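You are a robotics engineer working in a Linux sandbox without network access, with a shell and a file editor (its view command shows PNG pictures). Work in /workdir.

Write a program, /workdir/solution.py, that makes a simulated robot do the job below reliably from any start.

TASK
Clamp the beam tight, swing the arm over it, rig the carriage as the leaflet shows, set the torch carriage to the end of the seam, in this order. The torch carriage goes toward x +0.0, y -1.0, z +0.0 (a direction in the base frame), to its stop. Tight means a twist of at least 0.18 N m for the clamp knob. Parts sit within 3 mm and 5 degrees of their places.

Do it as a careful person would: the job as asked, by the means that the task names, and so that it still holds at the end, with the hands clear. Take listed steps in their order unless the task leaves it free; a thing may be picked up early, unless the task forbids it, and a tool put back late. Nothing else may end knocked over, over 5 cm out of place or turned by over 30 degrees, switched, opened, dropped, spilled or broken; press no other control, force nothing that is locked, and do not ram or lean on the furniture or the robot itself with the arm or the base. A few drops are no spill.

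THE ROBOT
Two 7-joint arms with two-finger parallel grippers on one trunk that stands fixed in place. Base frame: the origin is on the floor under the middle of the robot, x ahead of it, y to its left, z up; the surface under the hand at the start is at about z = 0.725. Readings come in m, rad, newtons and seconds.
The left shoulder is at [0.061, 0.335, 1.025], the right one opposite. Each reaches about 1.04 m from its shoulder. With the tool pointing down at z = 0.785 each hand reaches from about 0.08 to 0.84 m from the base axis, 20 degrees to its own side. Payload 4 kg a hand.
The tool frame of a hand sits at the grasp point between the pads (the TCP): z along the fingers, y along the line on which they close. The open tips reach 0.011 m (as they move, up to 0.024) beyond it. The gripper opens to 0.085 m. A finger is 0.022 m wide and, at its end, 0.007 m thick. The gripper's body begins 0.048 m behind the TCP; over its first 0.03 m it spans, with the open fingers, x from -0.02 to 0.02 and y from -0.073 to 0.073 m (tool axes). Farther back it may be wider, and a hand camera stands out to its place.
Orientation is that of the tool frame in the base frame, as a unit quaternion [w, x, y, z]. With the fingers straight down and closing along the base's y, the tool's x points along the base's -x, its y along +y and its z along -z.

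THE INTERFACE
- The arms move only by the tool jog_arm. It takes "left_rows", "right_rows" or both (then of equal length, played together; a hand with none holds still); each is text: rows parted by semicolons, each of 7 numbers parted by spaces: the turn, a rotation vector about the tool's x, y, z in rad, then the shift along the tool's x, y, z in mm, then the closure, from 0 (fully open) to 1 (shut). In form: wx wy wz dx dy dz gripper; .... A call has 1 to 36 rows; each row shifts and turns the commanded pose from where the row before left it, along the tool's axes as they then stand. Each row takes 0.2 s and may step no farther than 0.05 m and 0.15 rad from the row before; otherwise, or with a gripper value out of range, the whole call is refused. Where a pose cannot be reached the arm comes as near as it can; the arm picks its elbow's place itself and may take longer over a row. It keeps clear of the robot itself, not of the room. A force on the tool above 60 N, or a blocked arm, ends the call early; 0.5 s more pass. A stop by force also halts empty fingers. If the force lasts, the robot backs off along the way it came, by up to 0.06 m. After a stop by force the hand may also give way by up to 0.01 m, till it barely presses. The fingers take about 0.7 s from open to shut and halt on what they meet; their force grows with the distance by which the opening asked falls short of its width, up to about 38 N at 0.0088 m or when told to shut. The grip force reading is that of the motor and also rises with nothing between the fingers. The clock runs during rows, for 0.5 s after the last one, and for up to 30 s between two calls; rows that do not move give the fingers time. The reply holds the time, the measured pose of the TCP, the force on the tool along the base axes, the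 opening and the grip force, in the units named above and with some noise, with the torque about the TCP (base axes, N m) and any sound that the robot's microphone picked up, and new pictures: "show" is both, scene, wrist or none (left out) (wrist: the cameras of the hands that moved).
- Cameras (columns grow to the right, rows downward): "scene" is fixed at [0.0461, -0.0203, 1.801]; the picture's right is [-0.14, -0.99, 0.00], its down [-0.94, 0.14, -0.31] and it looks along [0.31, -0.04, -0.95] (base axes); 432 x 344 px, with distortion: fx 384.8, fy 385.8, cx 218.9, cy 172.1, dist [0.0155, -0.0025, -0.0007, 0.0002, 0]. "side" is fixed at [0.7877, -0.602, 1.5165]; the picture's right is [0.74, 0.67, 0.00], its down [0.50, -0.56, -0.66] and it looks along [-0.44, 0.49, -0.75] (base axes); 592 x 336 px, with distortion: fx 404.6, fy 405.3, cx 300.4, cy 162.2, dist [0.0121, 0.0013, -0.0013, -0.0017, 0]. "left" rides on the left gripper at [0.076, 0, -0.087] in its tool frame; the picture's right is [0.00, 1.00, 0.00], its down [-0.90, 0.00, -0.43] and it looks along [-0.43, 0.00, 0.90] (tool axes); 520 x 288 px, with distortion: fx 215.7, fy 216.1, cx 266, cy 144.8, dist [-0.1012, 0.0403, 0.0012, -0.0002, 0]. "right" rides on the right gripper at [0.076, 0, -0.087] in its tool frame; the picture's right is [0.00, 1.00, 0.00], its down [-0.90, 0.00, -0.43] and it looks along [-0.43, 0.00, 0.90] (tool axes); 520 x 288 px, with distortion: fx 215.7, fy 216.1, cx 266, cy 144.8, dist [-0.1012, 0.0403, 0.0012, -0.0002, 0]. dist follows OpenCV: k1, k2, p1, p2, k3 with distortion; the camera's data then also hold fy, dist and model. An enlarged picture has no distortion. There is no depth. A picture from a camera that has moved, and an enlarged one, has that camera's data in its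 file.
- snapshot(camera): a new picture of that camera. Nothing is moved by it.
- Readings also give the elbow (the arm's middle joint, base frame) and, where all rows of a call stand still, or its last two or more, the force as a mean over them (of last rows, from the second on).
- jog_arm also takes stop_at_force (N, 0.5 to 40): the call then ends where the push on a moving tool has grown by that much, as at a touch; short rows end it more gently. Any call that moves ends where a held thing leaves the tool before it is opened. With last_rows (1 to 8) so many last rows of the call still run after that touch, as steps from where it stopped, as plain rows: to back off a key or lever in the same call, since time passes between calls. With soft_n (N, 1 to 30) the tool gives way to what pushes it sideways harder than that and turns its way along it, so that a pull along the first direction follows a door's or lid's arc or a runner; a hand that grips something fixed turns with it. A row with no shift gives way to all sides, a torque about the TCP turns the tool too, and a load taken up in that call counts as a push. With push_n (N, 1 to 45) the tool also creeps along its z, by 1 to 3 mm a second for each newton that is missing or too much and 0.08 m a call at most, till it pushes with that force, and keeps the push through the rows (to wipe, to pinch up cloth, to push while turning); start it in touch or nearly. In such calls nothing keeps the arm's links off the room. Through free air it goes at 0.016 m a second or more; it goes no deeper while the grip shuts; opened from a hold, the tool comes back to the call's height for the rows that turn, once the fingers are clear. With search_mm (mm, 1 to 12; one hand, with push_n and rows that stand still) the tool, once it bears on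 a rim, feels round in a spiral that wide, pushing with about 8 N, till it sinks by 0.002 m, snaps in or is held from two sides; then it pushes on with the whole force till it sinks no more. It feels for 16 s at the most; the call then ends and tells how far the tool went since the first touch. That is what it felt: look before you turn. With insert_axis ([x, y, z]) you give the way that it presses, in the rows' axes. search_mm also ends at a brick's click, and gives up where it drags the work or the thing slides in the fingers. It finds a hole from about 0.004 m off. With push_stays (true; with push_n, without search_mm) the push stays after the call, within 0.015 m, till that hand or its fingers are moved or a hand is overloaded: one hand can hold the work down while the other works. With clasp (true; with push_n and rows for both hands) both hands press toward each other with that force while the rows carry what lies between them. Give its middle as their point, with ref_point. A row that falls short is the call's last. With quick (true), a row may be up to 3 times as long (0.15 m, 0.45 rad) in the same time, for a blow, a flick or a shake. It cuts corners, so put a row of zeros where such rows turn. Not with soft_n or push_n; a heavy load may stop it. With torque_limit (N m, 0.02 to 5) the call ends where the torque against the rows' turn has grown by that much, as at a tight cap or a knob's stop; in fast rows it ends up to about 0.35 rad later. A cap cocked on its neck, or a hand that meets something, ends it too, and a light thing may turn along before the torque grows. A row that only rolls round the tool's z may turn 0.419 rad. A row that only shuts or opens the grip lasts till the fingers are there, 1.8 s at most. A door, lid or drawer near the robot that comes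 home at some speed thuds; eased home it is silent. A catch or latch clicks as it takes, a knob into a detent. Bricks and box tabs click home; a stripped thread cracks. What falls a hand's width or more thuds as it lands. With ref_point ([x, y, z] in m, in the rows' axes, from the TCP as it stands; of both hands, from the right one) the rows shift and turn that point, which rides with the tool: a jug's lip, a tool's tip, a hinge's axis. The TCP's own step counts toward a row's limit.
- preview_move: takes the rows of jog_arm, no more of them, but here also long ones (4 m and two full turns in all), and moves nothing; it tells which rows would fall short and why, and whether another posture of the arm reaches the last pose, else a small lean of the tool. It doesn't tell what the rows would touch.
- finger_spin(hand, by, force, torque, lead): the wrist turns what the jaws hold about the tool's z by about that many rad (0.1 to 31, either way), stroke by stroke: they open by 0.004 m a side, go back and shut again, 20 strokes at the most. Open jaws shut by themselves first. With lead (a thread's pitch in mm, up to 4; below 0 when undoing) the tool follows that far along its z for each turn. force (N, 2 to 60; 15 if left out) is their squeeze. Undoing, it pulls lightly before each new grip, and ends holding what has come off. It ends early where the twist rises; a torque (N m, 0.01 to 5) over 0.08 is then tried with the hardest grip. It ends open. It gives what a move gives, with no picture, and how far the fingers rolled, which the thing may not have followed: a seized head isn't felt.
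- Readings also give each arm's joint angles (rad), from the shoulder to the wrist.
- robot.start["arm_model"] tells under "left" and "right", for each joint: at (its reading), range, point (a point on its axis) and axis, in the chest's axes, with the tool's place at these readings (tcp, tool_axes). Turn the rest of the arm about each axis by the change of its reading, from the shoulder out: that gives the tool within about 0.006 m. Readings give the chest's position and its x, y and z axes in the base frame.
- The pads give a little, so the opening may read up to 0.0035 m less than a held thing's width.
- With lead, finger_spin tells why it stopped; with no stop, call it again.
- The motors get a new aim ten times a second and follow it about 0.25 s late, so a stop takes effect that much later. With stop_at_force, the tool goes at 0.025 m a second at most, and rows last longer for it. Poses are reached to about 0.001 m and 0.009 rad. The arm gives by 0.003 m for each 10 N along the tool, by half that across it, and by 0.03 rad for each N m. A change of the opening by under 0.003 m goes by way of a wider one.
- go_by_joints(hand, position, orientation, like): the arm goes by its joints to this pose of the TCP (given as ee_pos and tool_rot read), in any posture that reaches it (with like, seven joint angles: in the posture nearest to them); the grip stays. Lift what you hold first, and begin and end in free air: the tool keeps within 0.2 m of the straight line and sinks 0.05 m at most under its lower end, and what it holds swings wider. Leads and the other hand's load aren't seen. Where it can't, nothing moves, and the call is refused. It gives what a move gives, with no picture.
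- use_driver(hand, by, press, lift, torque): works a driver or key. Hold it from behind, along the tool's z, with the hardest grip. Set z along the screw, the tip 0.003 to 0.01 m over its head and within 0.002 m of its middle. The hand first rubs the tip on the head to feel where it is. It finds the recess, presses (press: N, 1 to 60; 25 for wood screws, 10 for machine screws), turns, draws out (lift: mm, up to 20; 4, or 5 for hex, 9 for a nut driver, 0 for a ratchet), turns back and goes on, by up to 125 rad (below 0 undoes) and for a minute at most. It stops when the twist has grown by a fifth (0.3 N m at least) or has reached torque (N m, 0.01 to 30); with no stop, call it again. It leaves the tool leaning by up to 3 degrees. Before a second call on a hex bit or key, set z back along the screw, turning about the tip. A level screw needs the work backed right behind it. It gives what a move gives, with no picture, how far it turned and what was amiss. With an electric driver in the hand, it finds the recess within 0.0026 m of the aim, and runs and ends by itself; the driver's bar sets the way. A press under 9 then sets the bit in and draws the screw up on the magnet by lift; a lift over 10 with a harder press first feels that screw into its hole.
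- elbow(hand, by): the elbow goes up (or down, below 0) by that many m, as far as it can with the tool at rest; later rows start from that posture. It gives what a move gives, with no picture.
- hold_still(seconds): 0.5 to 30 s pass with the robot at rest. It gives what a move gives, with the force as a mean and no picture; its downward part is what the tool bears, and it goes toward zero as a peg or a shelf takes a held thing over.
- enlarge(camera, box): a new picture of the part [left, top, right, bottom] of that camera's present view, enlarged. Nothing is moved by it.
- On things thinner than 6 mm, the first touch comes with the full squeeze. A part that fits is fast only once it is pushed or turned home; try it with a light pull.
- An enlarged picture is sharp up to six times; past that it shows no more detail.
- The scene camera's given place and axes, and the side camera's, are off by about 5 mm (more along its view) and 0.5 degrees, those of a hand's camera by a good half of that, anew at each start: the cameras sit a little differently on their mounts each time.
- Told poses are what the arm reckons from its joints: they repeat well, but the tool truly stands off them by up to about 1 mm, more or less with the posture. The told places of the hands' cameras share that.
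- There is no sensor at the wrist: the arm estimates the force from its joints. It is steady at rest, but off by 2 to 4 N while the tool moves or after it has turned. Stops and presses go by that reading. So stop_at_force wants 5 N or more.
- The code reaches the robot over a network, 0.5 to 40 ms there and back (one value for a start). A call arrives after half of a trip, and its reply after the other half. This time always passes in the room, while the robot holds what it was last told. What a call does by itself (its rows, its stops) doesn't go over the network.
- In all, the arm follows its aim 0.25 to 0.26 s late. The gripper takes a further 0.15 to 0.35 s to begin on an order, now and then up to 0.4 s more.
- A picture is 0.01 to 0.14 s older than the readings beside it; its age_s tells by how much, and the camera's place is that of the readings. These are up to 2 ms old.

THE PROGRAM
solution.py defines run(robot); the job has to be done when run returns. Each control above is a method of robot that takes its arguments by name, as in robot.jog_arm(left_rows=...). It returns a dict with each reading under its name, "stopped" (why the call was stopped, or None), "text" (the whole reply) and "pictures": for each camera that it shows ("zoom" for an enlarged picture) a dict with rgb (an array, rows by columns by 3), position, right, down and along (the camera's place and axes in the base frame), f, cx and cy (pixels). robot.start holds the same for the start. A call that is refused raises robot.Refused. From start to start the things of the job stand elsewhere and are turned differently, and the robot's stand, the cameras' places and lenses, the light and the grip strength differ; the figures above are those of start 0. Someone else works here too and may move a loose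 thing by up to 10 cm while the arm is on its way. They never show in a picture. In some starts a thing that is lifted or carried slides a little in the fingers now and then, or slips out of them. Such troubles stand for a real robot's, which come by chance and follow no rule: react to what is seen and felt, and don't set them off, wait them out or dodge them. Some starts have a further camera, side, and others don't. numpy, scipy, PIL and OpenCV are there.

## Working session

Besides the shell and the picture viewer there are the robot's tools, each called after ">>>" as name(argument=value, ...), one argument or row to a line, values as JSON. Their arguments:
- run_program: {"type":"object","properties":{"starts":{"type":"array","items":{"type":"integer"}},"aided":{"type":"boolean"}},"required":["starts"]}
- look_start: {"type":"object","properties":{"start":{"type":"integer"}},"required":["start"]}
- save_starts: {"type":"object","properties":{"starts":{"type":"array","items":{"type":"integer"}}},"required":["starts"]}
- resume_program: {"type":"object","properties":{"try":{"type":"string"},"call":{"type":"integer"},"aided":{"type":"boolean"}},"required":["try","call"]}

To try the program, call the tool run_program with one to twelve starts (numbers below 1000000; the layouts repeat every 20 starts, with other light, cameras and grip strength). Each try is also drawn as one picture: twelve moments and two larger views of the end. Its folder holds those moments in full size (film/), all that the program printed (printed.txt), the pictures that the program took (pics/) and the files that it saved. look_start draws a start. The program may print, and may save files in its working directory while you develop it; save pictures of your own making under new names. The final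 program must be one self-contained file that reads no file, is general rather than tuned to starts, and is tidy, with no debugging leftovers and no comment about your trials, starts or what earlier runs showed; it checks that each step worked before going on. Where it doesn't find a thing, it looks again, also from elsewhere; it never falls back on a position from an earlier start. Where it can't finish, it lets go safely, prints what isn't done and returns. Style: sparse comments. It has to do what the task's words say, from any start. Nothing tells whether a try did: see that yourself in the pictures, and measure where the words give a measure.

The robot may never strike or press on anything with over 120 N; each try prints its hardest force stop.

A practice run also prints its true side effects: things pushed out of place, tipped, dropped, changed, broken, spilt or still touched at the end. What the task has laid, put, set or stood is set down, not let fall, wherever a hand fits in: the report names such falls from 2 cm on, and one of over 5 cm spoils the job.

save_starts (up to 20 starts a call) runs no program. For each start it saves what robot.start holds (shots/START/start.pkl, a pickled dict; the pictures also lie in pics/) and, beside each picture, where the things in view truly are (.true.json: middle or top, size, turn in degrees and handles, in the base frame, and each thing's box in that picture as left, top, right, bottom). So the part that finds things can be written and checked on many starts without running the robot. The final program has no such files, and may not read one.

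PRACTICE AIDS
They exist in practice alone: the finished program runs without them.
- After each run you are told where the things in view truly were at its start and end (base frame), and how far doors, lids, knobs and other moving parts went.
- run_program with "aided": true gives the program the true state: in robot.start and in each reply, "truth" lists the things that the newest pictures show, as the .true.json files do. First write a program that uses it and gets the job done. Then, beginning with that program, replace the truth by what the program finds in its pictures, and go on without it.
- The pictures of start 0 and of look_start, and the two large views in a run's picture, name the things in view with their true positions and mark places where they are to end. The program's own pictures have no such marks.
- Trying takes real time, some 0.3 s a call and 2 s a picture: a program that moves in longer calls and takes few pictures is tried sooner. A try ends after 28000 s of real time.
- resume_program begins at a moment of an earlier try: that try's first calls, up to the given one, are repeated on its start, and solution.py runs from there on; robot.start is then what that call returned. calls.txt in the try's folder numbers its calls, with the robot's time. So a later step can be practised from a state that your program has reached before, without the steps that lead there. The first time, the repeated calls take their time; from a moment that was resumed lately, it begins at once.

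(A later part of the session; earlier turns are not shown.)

```bash
cd /workdir && cat src/c_arm.py src/d_plan.py
```

```text
# ---------------------------------------------------------------- arms

TABLE_HEIGHT, OPEN = 725, 85.2
UPPER_ARM, FOREARM, WRIST = 420.8, 314.3, 309.5
NEAREST, FARTHEST = 275, 720

PALM = Shape(box(-20, 20, -73, 73, -78, -48), box(-32, 32, -73, 73, -100, -78), rod(100, -340, -100),
             box(-55, -30, -17, 17, -128, -82), box(30, 100, -17, 17, -125, -80), box(0, 78, -47, 47, -190, -135))


class Trouble(Exception):
    """A step did not go as planned."""


def tip(opening):
    """How far the fingertips reach beyond the TCP."""
    return np.sqrt(57.15 ** 2 - (opening / 2 - 4.9) ** 2) - 32.5


@lru_cache(None)
def fingers(opening):
    t, y = tip(opening), opening / 2
    return Shape(*both_ends(box(-11, 11, y, y + 7, t - 38, t), box(-13.5, 13.5, y + 6, y + 15, t - 28, t - 7),
                            box(-20, 20, y + 7, y + 33, t - 50, t - 28)))


def facing(yaw, pitch=0):
    """Tool axes that point down. At yaw 0 the camera is on the side toward the robot."""
    return turn(yaw * Z) @ turn((np.pi + pitch) * Y)


def yaw_of(poses):
    return np.arctan2(-poses[..., 0, 1] - poses[..., 1, 0], poses[..., 1, 1] - poses[..., 0, 0])


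def nearest_angle(value, to):
    return to + (value - to + np.pi) % (2 * np.pi) - np.pi


def free_height(pose, points, bodies, margin):
    """How low the pose can come from above, its own height at the least, with a margin round it."""
    height = max(pose[2, 3], 360)
    points = carry(pose, points) - (pose[2, 3] + 6) * Z
    while height > pose[2, 3]:
        room = gaps(points + height * Z, bodies, margin + 45).min() - margin
        if room < 1:
            return height
        height -= room + 4
    return pose[2, 3]


class Link:
    """The robot, its newest readings and the sounds it has heard."""

    def __init__(self, robot):
        self.robot, self.last, self.sounds = robot, robot.start, []

    def act(self, control, **arguments):
        try:
            self.last = getattr(self.robot, control)(**arguments)
        except self.robot.Refused as refusal:
            raise Trouble(str(refusal)) from refusal
        if self.last.get('heard'):
            self.sounds.append(str(self.last['heard']))
        return self.last['stopped'] or ''

    def clicked(self):
        return any('snap' in sound or 'click' in sound for sound in self.sounds)


class Arm:
    def __init__(self, link, side):
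        self.link, self.side, self.sign = link, side, 1 if side == 'left' else -1
        start = link.robot.start
        self.lens = start['pictures'][side]
        self.camera = inverse(self.reading) @ camera_pose(self.lens)
        self.base, self.mount, self.offset = frame(-TABLE_HEIGHT * Z), frame(), np.zeros(3)
        first, second = np.array(start['arm_model'][side]['point'][:2])
        self.shoulder = 1000 * (np.r_[first[:2], second[2]] @ np.array(start['chest axes']) + start['chest position'])
        self.opening, self.held = OPEN, None
        self.table_colour, self.stations, self.missed = None, [], []

    def read(self, name):
        return np.array(self.link.last[f'{self.side}_{name}'])

    @property
    def reading(self):
        return frame(1000 * self.read('ee_pos'), Rotation.from_quat(np.roll(self.read('tool_rot'), -1)).as_matrix())

    @property
    def pose(self):
        return self.base @ shifted(self.reading, self.offset)

    @property
    def width(self):
        return 1000 * float(self.read('grip_width'))

    @property
    def points(self):
        """Points on the hand and on what it holds, in the tool's frame."""
        points = [PALM.skin(14)[0], fingers(round(max(self.width, self.opening))).skin(7)[0]]
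        return np.vstack(points + ([carry(self.held.pose, self.held.shape.skin(5)[0])] if self.held else []))

    def wrist_from_shoulder(self, poses):
        return poses[..., :3, 3] - WRIST * poses[..., :3, 2] - carry(self.base, self.shoulder)

    def strain(self, poses):
        """How awkward tool poses are for this arm; infinite where they are out of reach."""
        x, y, z = self.wrist_from_shoulder(poses).T
        span, azimuth = np.sqrt(x * x + y * y + z * z), np.arctan2(y, x)
        fold = (span ** 2 + FOREARM ** 2 - UPPER_ARM ** 2) / (2 * span * FOREARM)
        slope = np.arcsin(z / span) - np.arccos(np.clip(fold, -1, 1))
        forearm = np.c_[np.cos(slope) * np.cos(azimuth), np.cos(slope) * np.sin(azimuth), np.sin(slope)]
        roll = nearest_angle(yaw_of(poses) - azimuth - np.pi, 0)
        lean = np.arccos(np.clip(-poses[:, 2, 2], -1, 1))
        across = -self.sign * local(self.base, poses[:, :3, 3])[:, 1]
        cost = (5 * lean + 0.5 * (roll / 2.2) ** 6 + np.maximum(across, 0) / 200
                + np.maximum(0, np.maximum(350 - span, span - 650)) / 40)
        for pose in self.missed:
            apart = poses - pose
            cost += 20 * ((norm(apart[:, :3, 3], axis=1) < 130) & (norm(apart[:, :3, :3], axis=(1, 2)) < 0.3))
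        able = ((span > NEAREST + 5) & (span < FARTHEST - 5) & ((forearm * poses[:, :3, 2]).sum(1) > -0.35)
                & (lean < 1.02) & (across < 320) & (-self.sign * y < 600))
        return np.where(able, cost, np.inf)

    def within_reach(self, pose, spare=0):
        """The pose, shifted on the level till the wrist can be there."""
        wrist = self.wrist_from_shoulder(pose)
        limits = np.sqrt(np.maximum(np.square([NEAREST + spare, FARTHEST - spare]) - wrist[2] ** 2, 240 ** 2))
        level = wrist * [1, 1, 0]
        return shifted(pose, unit(level) * np.clip(norm(level), *limits) - level)

    def rows(self, poses, step, turn_step):
        rows, last = [], self.pose
        for pose in poses:
            change, last = inverse(last) @ pose, pose
            twist, shift = turn_of(change[:3, :3]), change[:3, 3]
            count = int(max(norm(shift) / step, norm(twist) / turn_step)) + 1
            rows += [[*twist / count, *shift / count @ turn(twist * k / count)] for k in range(count)]
        return [' '.join(f'{value:.5f}' for value in (*row, 1 - self.opening / OPEN)) for row in rows]

    def move(self, poses, step=None, **options):
        """Go through the poses, from the measured one. Returns whether a touch ended the move."""
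        rows = self.rows(poses, step or (18 if self.held else 42), 0.1 if self.held else 0.145)
        for k in range(0, len(rows), 36):
            stop = self.link.act('jog_arm', **{f'{self.side}_rows': ';'.join(rows[k:k + 36])}, **options)
            if 'as much as was asked' in stop:
                return True
            if stop:
                raise Trouble(stop)
        return False

    def grip(self, opening):
        self.opening = min(opening, OPEN)
        self.move([self.pose])

    def feel(self, shift, force=7, step=2.5):
        """Move by the shift, or till a touch. Returns whether something was touched."""
        return self.move([shifted(self.pose, shift)], step, stop_at_force=force)

    def sink(self, floor):
        """Go straight down till the hand or its load bears on something, or the TCP is at the floor."""
        for _ in range(4):
            height = self.pose[2, 3]
            if not self.feel((floor - height) * Z) or height - self.pose[2, 3] < 0.8 or self.pose[2, 3] < floor + 7:
                return

    def route(self, goal, bodies, extra_turns):
        """Poses that lead over all bodies to the goal, rising and sinking only once."""
        start = self.pose
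        forearm = carry(self.reading, -WRIST * Z) - 1000 * self.read('elbow') + 0.1 * self.wrist_from_shoulder(start)
        wrist = self.wrist_from_shoulder(goal)
        roll = np.pi - self.sign * self.read('joint angles')[6]
        yaws = (nearest_angle(yaw_of(start), np.arctan2(forearm[1], forearm[0]) + roll),
                nearest_angle(yaw_of(goal), np.arctan2(wrist[1], wrist[0]) + np.pi) + 2 * np.pi * extra_turns)
        a, b = (np.r_[pose[:3, 3], swing(-Z, pose[:3, 2]), yaw] for pose, yaw in zip((start, goal), yaws))
        if self.held:
            a[2] = b[2] = min(a[2], b[2])
        count = int(max(norm((b - a)[:3]) / 35, norm((b - a)[3:]) / 0.14)) + 2
        between = [frame(v[:3], turn(v[3:6]) @ facing(v[6])) for v in np.linspace(a, b, count)[1:-1]]
        poses = [start, *map(self.within_reach, between), goal]
        heights = [free_height(pose, self.points, bodies, 10 if self.held else 22) for pose in poses]
        heights = np.minimum(np.maximum.accumulate(heights), np.maximum.accumulate(heights[::-1])[::-1])
        return [raised(pose, h - pose[2, 3]) for pose, h in zip(poses, ndimage.maximum_filter1d(heights, 3))] + [goal]

    def can_follow(self, route):
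        picks = np.unique(np.linspace(0, len(route) - 1, 36).astype(int))
        rows = self.rows([route[k] for k in picks], 1e3, 3)
        return 'every row is in reach' in self.link.robot.preview_move(**{f'{self.side}_rows': ';'.join(rows)})

    def travel(self, goal, bodies):
        self.missed.append(goal)
        for _ in range(3):
            route = next(filter(self.can_follow, (self.route(goal, bodies, k) for k in (0, -1, 1))), None)
            if route is None:
                self.change_posture(goal)
                continue
            self.move(route[:-1])
            self.move([route[-2]] + 3 * [goal], 18)
            miss = inverse(goal) @ self.pose
            if norm(miss[:3, 3]) < 5 and norm(turn_of(miss[:3, :3])) < 0.04:
                self.missed.pop()
                return
        raise Trouble(f'the {self.side} arm does not get where it should')

    def change_posture(self, goal):
        here, there = (self.within_reach(raised(p, max(0, 340 - p[2, 3])), 30) for p in (self.pose, goal))
        self.move([here])
        there = inverse(self.base) @ there
        self.link.act('go_by_joints', hand=self.side, position=(there[:3, 3] / 1000).tolist(),
                      orientation=np.roll(Rotation.from_matrix(there[:3, :3]).as_quat(), 1).tolist())

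    def vantage(self, point, axes, distance, slant=0.25):
        """A tool pose whose camera has the point ahead of the fingers."""
        return self.within_reach(frame(point - axes @ (self.camera[:3, 3] + distance * unit(Z - slant * X)), axes), 12)

    def look(self, point=None, size=0):
        """A view of all that the fingers leave free, or a close one of a point, if it is in sight."""
        lens = self.lens
        f, centre, full = lens['f'], np.array([lens['cx'], lens['cy']]), np.array(lens['rgb'].shape[1::-1])
        corners = [centre[0] - 0.77 * f, 0, centre[0] + 0.77 * f, 0.85 * f]
        if point is not None:
            p = local(self.pose @ self.camera @ self.mount, point)
            ray = p[:2] / max(p[2], 1)
            pixel = centre + f * ray * (1 + lens['dist'][0] * (ray @ ray) + lens['dist'][1] * (ray @ ray) ** 2)
            if ((pixel > 0) & (pixel < full)).all():
                half = np.clip(f * size / 2 / p[2], 24, 100)
                corners = [*np.maximum(pixel - half, 0), *np.minimum(pixel + half, full)]
        picture = self.link.robot.enlarge(camera=self.side, box=[int(c) for c in corners])['pictures']['zoom']
        view = View(picture, [Body(fingers(round(self.width)), inverse(self.camera @ self.mount))])
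        self.stations.append((self.reading, view.told))
        return self.adjust(view)

    def adjust(self, view):
        view.pose = self.base @ view.told @ self.mount
        if self.table_colour is not None:
            view.balance(self.table_colour)
        return view

    def relate_readings(self):
        """Find the camera's told place on the hand, and the offset between its readings and the TCP's."""
        matrix = np.vstack([np.c_[hand[:3, :3], np.eye(3)] for hand, _ in self.stations])
        apart = np.concatenate([(eye - hand)[:3, 3] for hand, eye in self.stations])
        place, self.offset = np.linalg.lstsq(matrix, apart, rcond=None)[0].reshape(2, 3)
        axes = Rotation.from_matrix([hand[:3, :3].T @ eye[:3, :3] for hand, eye in self.stations]).mean()
        self.camera = frame(place, axes.as_matrix())


# ---------------------------------------------------------------- grasps

FINGER_ROOM, BACK_OFF = 14, 60

# The grasp is the tool's pose in the part's frame; start and goal are the part's poses.
Plan = namedtuple('Plan', 'cost arm grasp width start goal')


class Part(Body):
    """A loose part. It meets its seat at rise above it, and may rest at slack till it is driven home."""

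    def __init__(self, name, shape, mount, seat, rise, slack=0, clicks=False, flips=False):
        super().__init__(shape)
        self.name, self.mount, self.seat = name, mount, seat
        self.rise, self.slack, self.clicks = rise, slack, clicks
        self.known = self.fitted = self.clicked = False
        spins = np.linspace(0, 2 * np.pi, 24 if shape.is_round else 2, endpoint=False)
        self.symmetries = np.array([turned(a * Z) @ turned(np.pi * k * X) for a in spins for k in range(1 + flips)])
        self.size = (shape.high - shape.low).max()

    @property
    def goal(self):
        return self.mount.pose @ self.seat

    def ends(self, pose):
        axis = Z if self.shape.is_round else X
        return carry(pose, [self.shape.low * axis, self.shape.high * axis])

    def sits(self, slack):
        for pose in self.pose @ self.symmetries:
            off = self.ends(pose) - self.ends(self.goal)
            if pose[2, 2] > 0.98 and norm(off - np.outer(np.clip(off[:, 2], 0, slack), Z), axis=1).max() < 3:
                return True
        return False


@lru_cache(None)
def grasps(shape, rolls=(0,)):
    """Costs, grasps and widths, cheapest first. The cost grows as the pads cover less of the part."""
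    found, section = [], (shape.high[1], min(shape.high[2], -shape.low[2]))
    for roll, pitch, aside, depth in product(rolls, range(-24, 24), (0, -6, 6), spread(-4, 11, 1.5)):
        half_width, half_height = section[::-1] if roll else section
        end = tip(2 * half_width)
        grasp = frame(axes=facing(0, pitch * np.pi / 24)) @ frame((aside, 0, depth - end))
        x, _, z = local(grasp, np.outer(spread(-half_height, half_height, 0.5), Z)).T
        bite = np.clip(np.minimum(11 - abs(x), end - z) / 4, 0, 1).sum() / 2
        if bite > 2.5:
            found.append((24 / bite + abs(aside) / 8, turned(roll * X) @ grasp, round(2 * half_width)))
    return sorted(found, key=lambda g: g[0])


def crowding(pose, width, bodies, from_above):
    """A cost for how near the hand comes to bodies on its way in and out; infinite if it meets one."""
    def room(shape, spacing, shifts, limit):
        points = carry(pose, shape.skin(spacing)[0])
        return gaps(np.vstack([points + shift for shift in shifts]), bodies, limit).min()

    spread_fingers, back = fingers(width + FINGER_ROOM), -pose[:3, 2]
    if room(fingers(width), 5, [0], 2) < 1.4 or room(spread_fingers, 5, [0], 2) < 1.4 or room(PALM, 14, [0], 5) < 4:
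        return np.inf
    way = [5 * back, 30 * back] + [BACK_OFF * back + height * Z for height in (0, 40, 80)]
    if from_above and back[2] < 0.999:
        way += [height * Z for height in (20, 60, 100)]
    near, far = room(spread_fingers, 5, way, 7), room(PALM, 14, way, 22)
    return (7 - near) / 3 + (22 - far) / 12 if near > 2 and far > 4 else np.inf


def tips_clear(poses, width):
    corners = grid((-11, 11), (-width / 2 - 7, width / 2 + 7), [tip(width)], [1]).reshape(-1, 4)
    return (poses[:, 2] @ corners.T).min(1) > 1.9


def easiest(poses, strain, width, bodies, limit, from_above=False):
    """The cost and the index of the best of the tool poses, if one costs less than the limit."""
    strain, index = np.where(tips_clear(poses, width), strain, np.inf), None
    for k in np.argsort(strain):
        if strain[k] >= limit:
            break
        cost = strain[k] + crowding(poses[k], width, bodies, from_above)
        if cost < limit:
            limit, index = cost, k
    return limit, index


def plan_carry(arms, part, goals, bodies, rolls=(0,)):
    """The easiest way for one hand to take the part where it lies and bring it to one of the goals."""
    best, limit = None, np.inf
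    starts, goals = part.pose @ part.symmetries, np.array(goals)
    for (cost, grasp, width), arm in product(grasps(part.shape, rolls), arms):
        taking, putting = arm.strain(starts @ grasp), 1.5 * arm.strain(goals @ grasp)
        if cost + taking.min() + putting.min() >= limit:
            continue
        take, start = easiest(starts @ grasp, taking, width, bodies, limit - cost - putting.min())
        if start is None or part.shape.distance(carry(grasp, PALM.skin(14)[0])).min() < 8:
            continue
        putting += 0.1 * abs(nearest_angle(yaw_of(goals @ grasp) - yaw_of(starts[start] @ grasp), 0))
        put, goal = easiest(goals @ grasp, putting, width, bodies, limit - cost - take, True)
        if goal is not None:
            best = Plan(cost + take + put, arm, grasp, width, starts[start], goals[goal])
            limit = best.cost - 0.15
    return best


def plan_hold(arms, part, bodies, shift=(0, 0, 0), along_axis=False):
    """The easiest way to hold a fitted part, and to go on holding it over a shift."""
    best, limit = None, np.inf
    starts = part.pose @ part.symmetries
    for (cost, grasp, width), arm in product(grasps(part.shape), arms):
        if along_axis and norm(grasp[:2, 2:]) > 1e-6:
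            continue
        poses = starts @ grasp
        strain = arm.strain(poses) + arm.strain(frame(shift) @ poses)
        hold, k = easiest(poses, strain, width, bodies, limit - cost)
        if k is not None:
            best = Plan(cost + hold, arm, grasp, width, starts[k], shifted(starts[k], shift))
            limit = best.cost - 0.15
    return best
```

```bash
cd /workdir && cat src/e_scene.py
```

```text
# ---------------------------------------------------------------- scene

FOUND = 0.4
SURVEY = [(420, 560), (540, 400), (580, 240), (560, 80), (340, 150)]
SURVEY_HEIGHT = 1100


class Scene:
    """What is known of the table, and the looking that keeps it up to date."""

    def __init__(self, robot):
        self.link = Link(robot)
        self.arms = [Arm(self.link, side) for side in ('left', 'right')]
        self.table, self.rig, self.carriage = (Body(shape, frame()) for shape in (TABLE_TOP, RIG, CARRIAGE))
        self.swing_arm = Body(SWING_ARM, frame((RAIL_X, PIVOT_Y, 0)))
        self.leaflet, self.block = Body(LEAFLET), Body(BLOCK)
        rig, carriage = self.rig, self.carriage
        self.beam = Part('beam', BEAM, rig, frame((BEAM_X, 0, 34.5), turn(np.pi / 2 * Z)), 17)
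        self.straps = [Part('clamp strap', STRAP, rig, frame((STUD_X, y, 53)), 24, flips=True)
                       for y in (-STUD_Y, STUD_Y)]
        self.knobs = [Part('clamp knob', KNOB, rig, frame((STUD_X, y, 67.5)), 12, 7, flips=True)
                      for y in (STUD_Y, -STUD_Y)]
        self.disc = Part('brake disc', DISC, carriage, frame((RAIL_X, SPINDLE_Y, 57)), 45, flips=True)
        self.spool = Part('wire spool', SPOOL, carriage, frame((RAIL_X, SPINDLE_Y, 75)), 35, flips=True)
        self.cap = Part('spool cap', CAP, carriage, frame((RAIL_X, SPINDLE_Y, 96)), 9, 3, clicks=True)
        self.handle = Part('push handle', HANDLE, carriage, frame((RAIL_X, SOCKET_Y, 77)), 15, 6, clicks=True)
        self.torch = Part('torch', TORCH, carriage, frame((BEAM_X, PIVOT_Y, 165)), 88, 5, clicks=True)
        self.on_table = [self.beam, self.spool, *self.straps, self.disc, *self.knobs, self.cap]
        self.parts = [*self.on_table, self.handle, self.torch]
        self.free_spots = [np.array([8, y, 12]) for y in (-100, -30)]

    def bodies(self, *but):
        bodies = [self.table, self.rig, self.carriage, self.swing_arm, self.leaflet, self.block]
        bodies += [part for part in self.parts if part.known]
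        return [body for body in bodies if body.pose is not None and body not in but]

    @staticmethod
    def lookout(arm, station):
        return arm.base @ frame((station[0], arm.sign * station[1], SURVEY_HEIGHT), facing(arm.sign * np.pi / 2))

    def park(self, arm):
        rest = self.lookout(arm, SURVEY[0])
        if norm((arm.pose - rest)[:3, 3]) > 30:
            arm.travel(rest, self.bodies())

    def go(self, arm, pose):
        for other in self.arms:
            if other is not arm:
                self.park(other)
        arm.travel(pose, self.bodies())

    def go_to_see(self, arm, point, axes, distance, slant=0.25):
        pose = arm.vantage(point, axes, distance, slant)
        self.go(arm, arm.within_reach(raised(pose, free_height(pose, arm.points, self.bodies(), 22) - pose[2, 3])))

    def survey(self):
        views = {arm: [] for arm in self.arms}
        for arm in sorted(self.arms, key=lambda a: a.sign * a.reading[1, 3]):
            for station in SURVEY[::-1]:
                arm.opening = OPEN
                self.go(arm, self.lookout(arm, station))
                views[arm].append(arm.look())
        return views

    def explore(self):
        for arm in sorted(self.arms, key=lambda a: -a.sign * a.reading[1, 3]):
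            arm.move([raised(arm.pose, max(0, SURVEY_HEIGHT - arm.reading[2, 3]))])
            self.park(arm)
        for _ in range(2):
            own = self.survey()
            views = sum(own.values(), [])
            plate = find_plate(views)
            if plate is not None:
                break
        else:
            raise Trouble('the rig is not in sight')
        for arm in self.arms:
            arm.base = inverse(plate) @ arm.base
            arm.table_colour = table_colour([arm.adjust(view) for view in own[arm]])
            own[arm] = [arm.adjust(view) for view in own[arm]]
        self.find_tall_things(views)
        for arm in self.arms:
            self.calibrate(arm, own[arm])
        self.find_tall_things(views)
        for part in self.on_table:
            self.note(part, *find_standing(part.shape, views, self.bodies()))
        if self.beam.known:
            self.free_spots.append(self.beam.position * [1, 1, 0])
        for a, b in (self.straps, self.knobs):
            if a.known and b.known and (a.position - b.position) @ (a.goal - b.goal)[:3, 3] < 0:
                a.pose, b.pose = b.pose, a.pose

    def calibrate(self, arm, survey):
        s, views = arm.sign, list(survey)
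        for distance in (310, 270):
            for y, yaw, pitch in ((210, -1.7, 0), (0, 0, 0), (210, 0, 0.5), (210, 1.7, 0), (210, 1.57, -0.5),
                                  (-210, 1.3, -0.5)):
                self.go_to_see(arm, np.array([-36, s * y, 14]), facing(np.pi + s * yaw, pitch), distance, 0.37)
                views += [arm.look((-36, s * end, 14), 160) for end in ([y] if y else [-210, 210])]
            found = calibrate(views, arm.base, self.bodies())
            if found:
                arm.mount, arm.base = found
                arm.relate_readings()
                return [arm.adjust(view) for view in survey]
        raise Trouble('the screws of the rig are not in sight')

    @staticmethod
    def note(body, pose, quality, least=FOUND):
        if quality > least:
            body.pose, body.known = pose, True
        return quality > least

    def find_tall_things(self, views):
        self.note(self.leaflet, *find_leaflet(views, self.bodies(self.leaflet)), 0.12)
        self.find_block(views)

    def find_block(self, views, *region):
        others = self.bodies(self.block, self.handle, self.torch)
        if self.note(self.block, *find_standing(BLOCK, views, others, *region), 0.25):
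            for part, seat in ((self.handle, (35, 0, 25)), (self.torch, (-30, 0, 20))):
                guesses = [self.block.pose @ turned(yaw * Z) @ frame(seat) for yaw in (0, np.pi)]
                if not part.fitted:
                    self.note(part, *best_fit(part.shape, guesses, views, SLIDING, others), 0.25)

    def refresh(self, views, spot):
        """Follow up loose things near a spot that are no longer where they were."""
        for body in (self.block, *(part for part in self.on_table if part.known and not part.fitted)):
            if body.pose is None or norm((body.position - spot)[:2]) > 320:
                continue
            others = self.bodies(body)
            in_sight = any(view.sees(body.position[None], others)[0] for view in views)
            if in_sight and best_fit(body.shape, [body.pose], views, FLAT, others, (4,))[1] > FOUND:
                continue
            if body is not self.block:
                self.note(body, *find_standing(body.shape, views, others, body.position, 2 * [110 + body.size / 2]), 0.5)
            elif in_sight:
                self.find_block(views, body.position, (190, 190))

    def look_around(self, spot):
        spot = np.r_[spot[:2], 20]
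        arm = min(self.arms, key=lambda a: abs(norm((spot - carry(a.base, a.shoulder))[:2]) - 420))
        out = spot - carry(arm.base, arm.shoulder)
        views = []
        for roll in (-2.3, -0.8, 0.8, 2.3):
            arm.opening = OPEN
            self.go_to_see(arm, spot, facing(np.arctan2(out[1], out[0]) + np.pi + roll, -0.15), 320)
            views.append(arm.look())
        self.refresh(views, spot)
        return views

    def leads(self, part):
        """Spots where a missing part may be: where it was last, then wherever its colour shows."""
        last = np.zeros(3) if part.pose is None else part.position
        if part.pose is not None:
            yield last
        views = sum(self.survey().values(), [])
        self.find_block(views)
        if part.known or self.note(part, *find_standing(part.shape, views, self.bodies(part))):
            yield part.position
        cells = grid(spread(-260, 450, 3), spread(-750, 750, 3), [15])
        spots = [patch.mean(0) for patch in patches(part.shape.colour, views, cells, self.bodies(part))
                 if 100 < 9 * len(patch) < 120 * part.size]
        yield from sorted(spots, key=lambda spot: norm(spot - last))[:4]

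    def hunt(self, part):
        for spot in self.leads(part):
            views, others = self.look_around(spot), self.bodies(part)
            guesses = [pose for pose in (part.pose, raised(part.goal, part.slack)) if pose is not None]
            found = max(best_fit(part.shape, guesses, views, FREE, others),
                        find_standing(part.shape, views, others, spot, 2 * [200 + part.size / 2]),
                        find_fallen(part.shape, views, others, spot), key=lambda f: f[1])
            if self.note(part, *found, 0.33):
                return
        part.known = False
        raise Trouble(f'the {part.name} is not in sight')

    def examine(self, part, views):
        """Measure the part's pose anew in close views. Returns how far it is from where it was thought."""
        before = part.pose
        pose, quality = best_fit(part.shape, [before], views, FREE, self.bodies(part), (8, 3, 2))
        if not self.note(part, pose, quality, 0.3):
            part.known = False
            raise Trouble(f'the {part.name} is not where it was')
        return norm(part.ends(pose) - part.ends(before), axis=1).max()

    def move_carriage(self, y):
        shift = (np.clip(y, -TRAVEL, 0) - self.carriage.position[1]) * Y
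        for body in (self.carriage, self.swing_arm, *(p for p in self.parts if p.fitted and p.mount is self.carriage)):
            body.pose = shifted(body.pose, shift)

    def sight_carriage(self, arm, axes):
        """Measure where the carriage stands, and return the angle of its arm."""
        middle = carry(self.swing_arm.pose, (0, -30, 100))
        self.go_to_see(arm, middle, axes, 300)
        views = [arm.look(middle, 260)]
        guesses = [frame(y * Y) for y in spread(-TRAVEL, 0, 11)]
        pose, quality = best_fit(CARRIAGE, guesses, views, (0, 10, 0, 0, 0, 0), self.bodies(self.carriage, self.rig))
        if quality < 0.2:
            raise Trouble('the carriage is not in sight')
        self.move_carriage(pose[1, 3])
        guesses = [frame(self.swing_arm.position, turn(-a * Z)) for a in spread(0, np.pi / 2, 0.12)]
        if not self.note(self.swing_arm, *best_fit(SWING_ARM, guesses, views, (0, 0, 0, 0, 0, 0.2), []), 0.2):
            raise Trouble('the swing arm is not in sight')
        return -turn_of(self.swing_arm.pose[:3, :3])[2]
```

```bash
cd /workdir && cat src/f_job.py src/z_debug.py
```

```text
# ---------------------------------------------------------------- the job

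KNOB_TORQUE, THREAD_PITCH = 0.3, 1.25
TIPPING_GAP, ATTEMPTS = 7, 7


class Job(Scene):
    def steps(self):
        rigging = (self.disc, self.spool, self.cap, self.handle, self.torch)
        return [*((f'fit the {p.name}', self.fit_part, p) for p in (self.beam, *self.straps)),
                *(('fit and tighten the clamp knob', self.tighten, knob) for knob in self.knobs),
                ('swing the arm over the beam', self.swing_over),
                *((f'fit the {p.name}', self.fit_part, p) for p in rigging),
                ('run the carriage to the end of the seam', self.run_carriage)]

    def persist(self, step, *arguments):
        reason = 'it did not take'
        for _ in range(ATTEMPTS):
            try:
                if step(*arguments):
                    return
            except Trouble as trouble:
                reason = str(trouble)
                self.let_go()
        raise Trouble(reason)

    def let_go(self):
        """Set down whatever a hand still holds, and draw the hands back."""
        for arm in self.arms:
            if arm.held and arm.width > 6:
                try:
                    self.set_down(arm, self.taken_from)
                except Trouble:
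                    arm.sink(0)
            if arm.opening < arm.width - 2 or arm.held:
                self.release(arm)

    def release(self, arm):
        if arm.held:
            self.taken.pose, arm.held = arm.pose @ arm.held.pose, None
        arm.grip(arm.width + FINGER_ROOM)
        arm.move(3 * [arm.pose @ frame(-BACK_OFF * Z)], 12)

    def fit_part(self, part):
        """One try at bringing a part to its seat, or nearer to that. Returns whether it sits."""
        def done():
            return part.sits(0) and part.clicked if part.clicks else part.sits(part.slack)

        if not part.known:
            self.hunt(part)
        if not done():
            plan, to_seat = self.approach(part)
            self.take(part, plan)
            if to_seat:
                self.insert(plan.arm, part, plan.goal)
            else:
                self.set_down(plan.arm, plan.goal)
            self.release(plan.arm)
            views = [plan.arm.look(part.position, part.size + 50)]
            self.examine(part, views + self.close_views(plan.arm, part, plan.arm.pose[:3, :3]))
        part.fitted = done()
        if part.fitted:
            part.pose = raised(part.goal, 0 if part.sits(0) else part.slack)
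        return part.fitted

    def plan(self, part):
        """A plan to the part's seat, or else to a place from where there will be one."""
        bodies = self.bodies(part)
        plan = plan_carry(self.arms, part, part.goal @ part.symmetries, bodies)
        if plan:
            return plan, True
        if part.shape.is_round:
            ways = [(0 * X, 0, (0,)), (np.pi / 2 * Y, 0, (0,))]
        else:
            tilt = 0.78 * np.arctan2(*part.shape.high[1:])
            ways = [(0 * X, 0, (0,)), (tilt * X, TIPPING_GAP, (-np.pi / 2, np.pi / 2)),
                    ((np.pi / 2 + tilt) * X, TIPPING_GAP, (0,))]
        for attitude, gap, rolls in ways:
            places = list(self.resting_places(part, turn(attitude), gap))
            plan = places and plan_carry(self.arms, part, places, bodies, rolls)
            if plan:
                return plan, False
        raise Trouble(f'there is no way to grasp the {part.name}')

    def resting_places(self, part, attitude, gap):
        points = part.shape.skin(5)[0]
        for spot, yaw in product(self.free_spots, np.arange(24) * np.pi / 12):
            pose = frame(spot + (gap - (points @ attitude[2]).min()) * Z, turn(yaw * Z) @ attitude)
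            new = norm(pose[:3, 3] - part.position) > 60 or abs(pose[2, 2] - part.pose[2, 2]) > 0.1
            if new and gaps(carry(raised(pose, 10), points), self.bodies(part), 9).min() > 8:
                yield from (pose, pose @ turned(np.pi * Z))

    def close_views(self, arm, part, axes):
        views = []
        ends = part.ends(part.pose)
        for point in ends if norm((ends[0] - ends[1])[:2]) > 100 else [part.position]:
            self.go_to_see(arm, point, axes, 190, 0.12)
            views.append(arm.look(point, min(part.size, 70) + 50))
        return views

    def approach(self, part):
        """Bring a hand over the part, looking on the way, till the plan fits what it sees."""
        for first in (True, False, False):
            plan, to_seat = self.plan(part)
            arm, part.pose = plan.arm, plan.start
            axes = (plan.start @ plan.grasp)[:3, :3]
            arm.opening = OPEN
            if first:
                before = [(body, body.pose) for body in self.bodies()]
                self.go_to_see(arm, part.position, axes, 330)
                self.refresh([arm.look()], part.position)
                if any(body.pose is not pose for body, pose in before):
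                    continue
            views = self.close_views(arm, part, axes)
            arm.opening = plan.width + FINGER_ROOM
            self.go(arm, plan.start @ plan.grasp @ frame(-BACK_OFF * Z))
            last = [arm.look(part.position, part.size + 50)]
            moved = self.examine(part, views + last)
            if last[0].sees(part.position[None], self.bodies(part))[0]:
                if colour_share(part.shape, part.pose, last, self.bodies(part)) < 0.15:
                    part.known = False
                    raise Trouble(f'the {part.name} has been moved')
            if moved < 6:
                return plan, to_seat
        raise Trouble(f'the {part.name} does not lie still')

    def reach_in(self, arm, pose):
        for back in (35, 24):
            arm.move(2 * [pose @ frame(-back * Z)], 8)
        for _ in range(2):
            if not arm.move([pose], 4, stop_at_force=8):
                return
        if norm((arm.pose - pose)[:3, 3]) > 2.5:
            arm.move([pose @ frame(-BACK_OFF * Z)], 12)
            raise Trouble('something is in the way of the fingers')
        arm.move([raised(arm.pose, 1.5)])

    def take(self, part, plan):
        arm = plan.arm
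        part.known = part.clicked = False
        self.reach_in(arm, part.pose @ plan.grasp)
        arm.grip(0)
        if abs(arm.width - plan.width + 1) > 3.5:
            raise Trouble(f'the fingers did not close on the {part.name}')
        held = inverse(arm.pose) @ part.pose
        across = Y - held[1, 2] * held[:3, 2] if part.shape.is_round else (held @ plan.grasp)[:3, 1]
        arm.held = Body(part.shape, frame(held[:3, 3] * [1, 0, 1], turn(swing(across, Y)) @ held[:3, :3]))
        self.taken, self.taken_from = part, part.pose
        lifted = raised(arm.pose, self.depth_of(part.shape, part.pose) + 6)
        back = -BACK_OFF * lifted[:3, 2] * [1, 1, 0]
        arm.move([lifted, arm.within_reach(shifted(lifted, back + norm(back) / 3 * Z))], 8)

    def depth_of(self, shape, pose):
        """How far a shape has to rise from a pose to be free."""
        points = carry(pose, shape.skin(5)[0])
        return next((h for h in range(5, 150, 5) if gaps(points + h * Z, self.bodies(), 4).min() > 3), 150)

    def check_hold(self, arm):
        """See whether the held part has slid in the fingers."""
        if arm.width < 6:
            raise Trouble('the part has slipped out')
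        hand, shape = arm.pose, arm.held.shape
        thought = hand @ arm.held.pose
        view = arm.look(carry(thought, (shape.low + shape.high) / 2), 90)
        freedom = np.kron(np.eye(2), hand[:3, :3]) * [5, 0.5, 5, 0.01, 0.15, 0.01]
        pose, support = fit(shape, thought, [view], freedom, self.bodies(), (8, 3, 1.5))
        if support > 0.25 and norm(self.taken.ends(pose) - self.taken.ends(thought), axis=1).max() > 2.5:
            arm.held.pose = inverse(hand) @ pose

    def lower(self, arm, goal, rise, slack):
        """Lower the held part to a goal that it meets at rise above it. Returns whether it got there."""
        self.check_hold(arm)
        target = goal @ inverse(arm.held.pose)
        for height in (11, 7, 3.5):
            arm.move(2 * [raised(target, rise + height)], 4)
        arm.sink(target[2, 3] - 6)
        if rise and arm.pose[2, 3] > target[2, 3] + slack + 2.5:
            arm.move([arm.pose], push_n=10, search_mm=4, insert_axis=(-Z @ arm.pose[:3, :3]).tolist())
            arm.sink(target[2, 3] - 6)
        if arm.pose[2, 3] < target[2, 3] + slack + 2.5:
            return True
        arm.move(3 * [raised(arm.pose, target[2, 3] + rise + 18 - arm.pose[2, 3])], 6)
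        return False

    def set_down(self, arm, goal):
        rise = self.depth_of(arm.held.shape, goal) - 5
        self.go(arm, raised(goal, rise + 18) @ inverse(arm.held.pose))
        if not any(self.lower(arm, goal, rise, 3) for _ in range(2)):
            raise Trouble('the part cannot be set down there')

    def insert(self, arm, part, goal):
        self.go(arm, raised(goal, part.rise + 18) @ inverse(arm.held.pose))
        self.link.sounds.clear()
        if not any(self.lower(arm, goal, part.rise, part.slack) for _ in range(3)):
            raise Trouble(f'the {part.name} does not go in')
        for force in (20, 26, 32) if part.clicks else ():
            arm.feel(-25 * Z, force, 1.5)
            part.clicked = self.link.clicked()
            if part.clicked:
                break

    def hold(self, part, **options):
        """Bring open fingers round a fitted part."""
        plan = plan_hold(self.arms, part, self.bodies(part), **options)
        if not plan:
            raise Trouble(f'the {part.name} is out of reach')
        plan.arm.opening = plan.width + FINGER_ROOM
        self.go(plan.arm, plan.start @ plan.grasp @ frame(-BACK_OFF * Z))
        self.reach_in(plan.arm, plan.start @ plan.grasp)
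        return plan.arm

    def tighten(self, knob):
        if not self.fit_part(knob):
            return False
        arm = self.hold(knob, along_axis=True)
        for _ in range(6):
            arm.move(2 * [frame((*knob.goal[:2, 3], arm.pose[2, 3]), facing(yaw_of(arm.pose)))])
            stop = self.link.act('finger_spin', hand=arm.side, by=31, force=15, torque=KNOB_TORQUE, lead=THREAD_PITCH)
            if stop:
                break
        arm.move(3 * [raised(arm.pose, BACK_OFF)], 12)
        knob.pose = knob.goal
        views = [arm.look(knob.position, 80)]
        self.examine(knob, views + self.close_views(arm, knob, facing(np.pi)))
        tight = 'rose to the torque' in stop and knob.sits(0)
        if tight:
            knob.pose = knob.goal
        return tight

    def swing_over(self):
        def grasp(swung):
            turning = frame(self.swing_arm.position, turn(-swung * Z))
            return turning @ frame((0, -70, 131 + tip(19)), facing(1.5 * np.pi))

        arm = min(self.arms, key=lambda a: a.strain(np.array([grasp(0), grasp(np.pi / 2)])).sum())
        arm.opening = OPEN
        start = self.sight_carriage(arm, grasp(0)[:3, :3])
        arm.opening = 36
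        self.go(arm, raised(grasp(start), BACK_OFF))
        self.reach_in(arm, grasp(start))
        arm.grip(19)
        nearly = max(start, np.radians(84))
        arm.move([grasp(a) for a in spread(start, nearly, 0.07)])
        stopped = arm.move([grasp(a) for a in spread(nearly, np.radians(97), 0.018)], stop_at_force=6)
        self.release(arm)
        arm.opening = OPEN
        if abs(self.sight_carriage(arm, facing(np.pi)) - np.pi / 2) > 0.03 or not stopped:
            return False
        self.swing_arm.pose = frame(self.swing_arm.position, turn(-np.pi / 2 * Z))
        return True

    def run_carriage(self):
        way = -TRAVEL * Y - self.carriage.position
        arm = self.hold(self.handle, shift=way)
        arm.grip(18)
        start = arm.pose
        arm.move([shifted(start, way + 10 * Y)], 8, soft_n=10)
        stopped = arm.feel(-25 * Y, 9, 2)
        self.move_carriage(self.carriage.position[1] + (arm.pose - start)[1, 3])
        self.release(arm)
        arm.opening = OPEN
        self.sight_carriage(arm, facing(np.pi))
        return stopped and self.carriage.position[1] < 2 - TRAVEL


def run(robot):
    job = Job(robot)
    steps = job.steps()
    try:
        job.explore()
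        while steps:
            job.persist(*steps[0][1:])
            del steps[0]
    except Trouble as trouble:
        print(f'Stopped because {trouble}. Not done: {"; ".join(step[0] for step in steps)}.')
    for arm in job.arms:
        try:
            job.park(arm)
        except Trouble as trouble:
            print(f'The {arm.side} hand is not parked: {trouble}.')


# ================================================================ development log
import pickle, time, traceback, inspect as _insp
np.set_printoptions(suppress=True, precision=1, linewidth=250, floatmode='fixed')
_F = open('log.txt', 'w', buffering=1); _V = []; _S = {'n': 0, 'job': None, 'truth': []}; _EV = []
def _log(*a): print(*a, file=_F)
def _ev(*a):
    _log('##', *a); _EV.append(' '.join(map(str, a)))
def _who():
    return '/'.join([f.function for f in _insp.stack(0)[2:12] if f.function not in ('act', 'move', 'w', 'g', '<genexpr>', '<listcomp>', 'persist', 'run', '_run_code', '<module>', '_run_module_as_main')][:3])
def _pp(T):
    return '%s y%.0f l%.0f' % (T[:3, 3], np.degrees(yaw_of(T)), np.degrees(angle(T[:3, 2], -Z)))
def _pq(T):
    return 'None' if T is None else '%s z%s x%.1f' % (T[:3, 3], np.round(T[:3, 2] * 57.3, 1), np.degrees(np.arctan2(T[1, 0], T[0, 0])))
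class _Robot:
    def __init__(s, r): s.r = r; s.start = r.start; s.Refused = r.Refused
    def __getattr__(s, name):
        def g(**k):
            _S['n'] += 1
            r = getattr(s.r, name)(**k)
            if r.get('truth') and r.get('pictures'): _S['truth'] = r['truth']
            if name == 'preview_move' and 'every row is in reach' not in r: _ev('PREVIEW', _who(), r['text'][-170:])
            return r
        return g
def _wrap(cls, name, after):
    f = getattr(cls, name)
    def w(s, *a, **k):
        t = time.process_time(); r = f(s, *a, **k); _S['dt'] = time.process_time() - t
        after(s, r, *a, **k); return r
    setattr(cls, name, w)
def _act(s, r, control, **k):
    side = k.get('hand') or ('left' if 'left_rows' in k else 'right')
    arm = _S['job'].arms[side == 'right']; L = s.last
    ex = {a: b for a, b in L.items() if not a.startswith(('left_', 'right_', 'chest', 'stops', 'stopped in')) and a not in ('text', 'pictures', 'truth', 'time_s') and b is not None}
    e = _S.pop('aim', None)
    e = '' if e is None else 'e%s r%s' % ((arm.pose - e)[:3, 3], np.rint(turn_of(arm.pose[:3, :3] @ e[:3, :3].T) * 1000).astype(int))
    _log('%4d %6.1f %s %-32s' % (_S['n'], L['time_s'], side[0], _who()), _pp(arm.pose), e, 'F', arm.read('contact_force'), 'w%.1f' % arm.width, 'q', arm.read('joint angles'),
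         str(ex).replace('the force on the tool changed by as much as was asked', 'TOUCH') if ex else '')
    if 'search_mm' in k: _ev('search', _S['job'].taken.name)
    if 'thud' in str(L.get('heard')) or 'crack' in str(L.get('heard')): _ev(L['heard'])
    if control == 'go_by_joints': _ev('by_joints')
_wrap(Link, 'act', _act)
_mv = Arm.move
def move(s, poses, *a, **k):
    _S['aim'] = poses[-1]; return _mv(s, poses, *a, **k)
Arm.move = move
def _state():
    j = _S['job']; names = {id(v): k for k, v in globals().items() if isinstance(v, Shape)}
    return [(names[id(b.shape)], b.pose) for b in j.bodies()]
_vi = View.__init__
def _init(s, picture, riders):
    _vi(s, picture, riders); s.picture = picture
View.__init__ = _init
def _look(s, v, *a):
    p = dict(v.picture); p['rgb'] = cv2.imencode('.jpg', p['rgb'][:, :, ::-1], [1, 98, cv2.IMWRITE_JPEG_SAMPLING_FACTOR, cv2.IMWRITE_JPEG_SAMPLING_FACTOR_444])[1]
    v.k = len(_V)
    _V.append(dict(p=p, n=_S['n'], side=s.side, who=_who(), pose=v.pose, hand=s.pose, w=s.width, tc=s.table_colour, rider=v.riders[0].pose, bodies=_state(), held=s.held and s.held.pose, truth=_S['truth'], base=s.base))
    _log('%4d view %d' % (_S['n'], v.k), _who())
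_wrap(Arm, 'look', _look)
_wrap(Scene, 'calibrate', lambda s, r, arm, v: _log('CAL', arm.side, 'mount', arm.mount[:3, 3], turn_of(arm.mount[:3, :3]) * 1000, 'O', inverse(arm.base)[:3, 3], 'yaw %.1f' % (1000 * turn_of(arm.base[:3, :3])[2]), 'cam', arm.camera[:3, 3], 'off', arm.offset, '%.0fs' % _S['dt']))
_nt = Scene.note
def note(body, pose, quality, *a):
    old = body.pose; r = _nt(body, pose, quality, *a)
    _log('NOTE', _who(), getattr(body, 'name', ''), 'q%.2f' % quality, r, _pq(pose), '' if old is None or pose is None else 'd%s' % (pose - old)[:3, 3]); return r
Scene.note = staticmethod(note)
_wrap(Job, 'plan', lambda s, r, part: _log('PLAN', part.name, r[0].arm.side, 'cost %.1f' % r[0].cost, 'seat', r[1], 'grasp', inverse(r[0].grasp)[:3, 3], 'pick', _pp(r[0].start @ r[0].grasp), 'put', _pp(r[0].goal @ r[0].grasp), '%.1fs' % _S['dt']))
_ft = fit
def fit(shape, pose, views, *a, **k):
    r = _ft(shape, pose, views, *a, **k)
    if _insp.currentframe().f_back.f_code.co_name == 'check_hold':
        j = _S['job']; H = [a for a in j.arms if a.held][0].pose[:3, :3]
        _log('HOLD', j.taken.name, 'view', views[0].k, 'sup %.2f' % r[1], 'd', (r[0] - pose)[:3, 3] @ H, 'deg', np.degrees(turn_of(r[0][:3, :3] @ pose[:3, :3].T)) @ H, 'foot', (j.taken.ends(r[0]) - j.taken.ends(pose))[0] @ H)
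    return r
fit = fit
_ti = Trouble.__init__
def _tinit(s, m):
    _ti(s, m); _ev('%d TROUBLE' % _S['n'], m[:110])
Trouble.__init__ = _tinit
_wrap(Job, 'persist', lambda s, r, step, *a: _log('DONE', step.__name__, a and a[0].name))
_ji = Scene.__init__
def _jinit(s, r):
    _S['job'] = s; _ji(s, r)
Scene.__init__ = _jinit
_run = run
def run(robot):
    t = time.time()
    try: _run(_Robot(robot))
    except Exception:
        _log(traceback.format_exc()); print(traceback.format_exc()[-500:])
    finally:
        pickle.dump(_V, open('views.pkl', 'wb'))
        print('t=%.0f real=%.0f cpu=%.0f' % (_S['job'].link.last['time_s'], time.time() - t, time.process_time()), ' | '.join(_EV)[:600])
```

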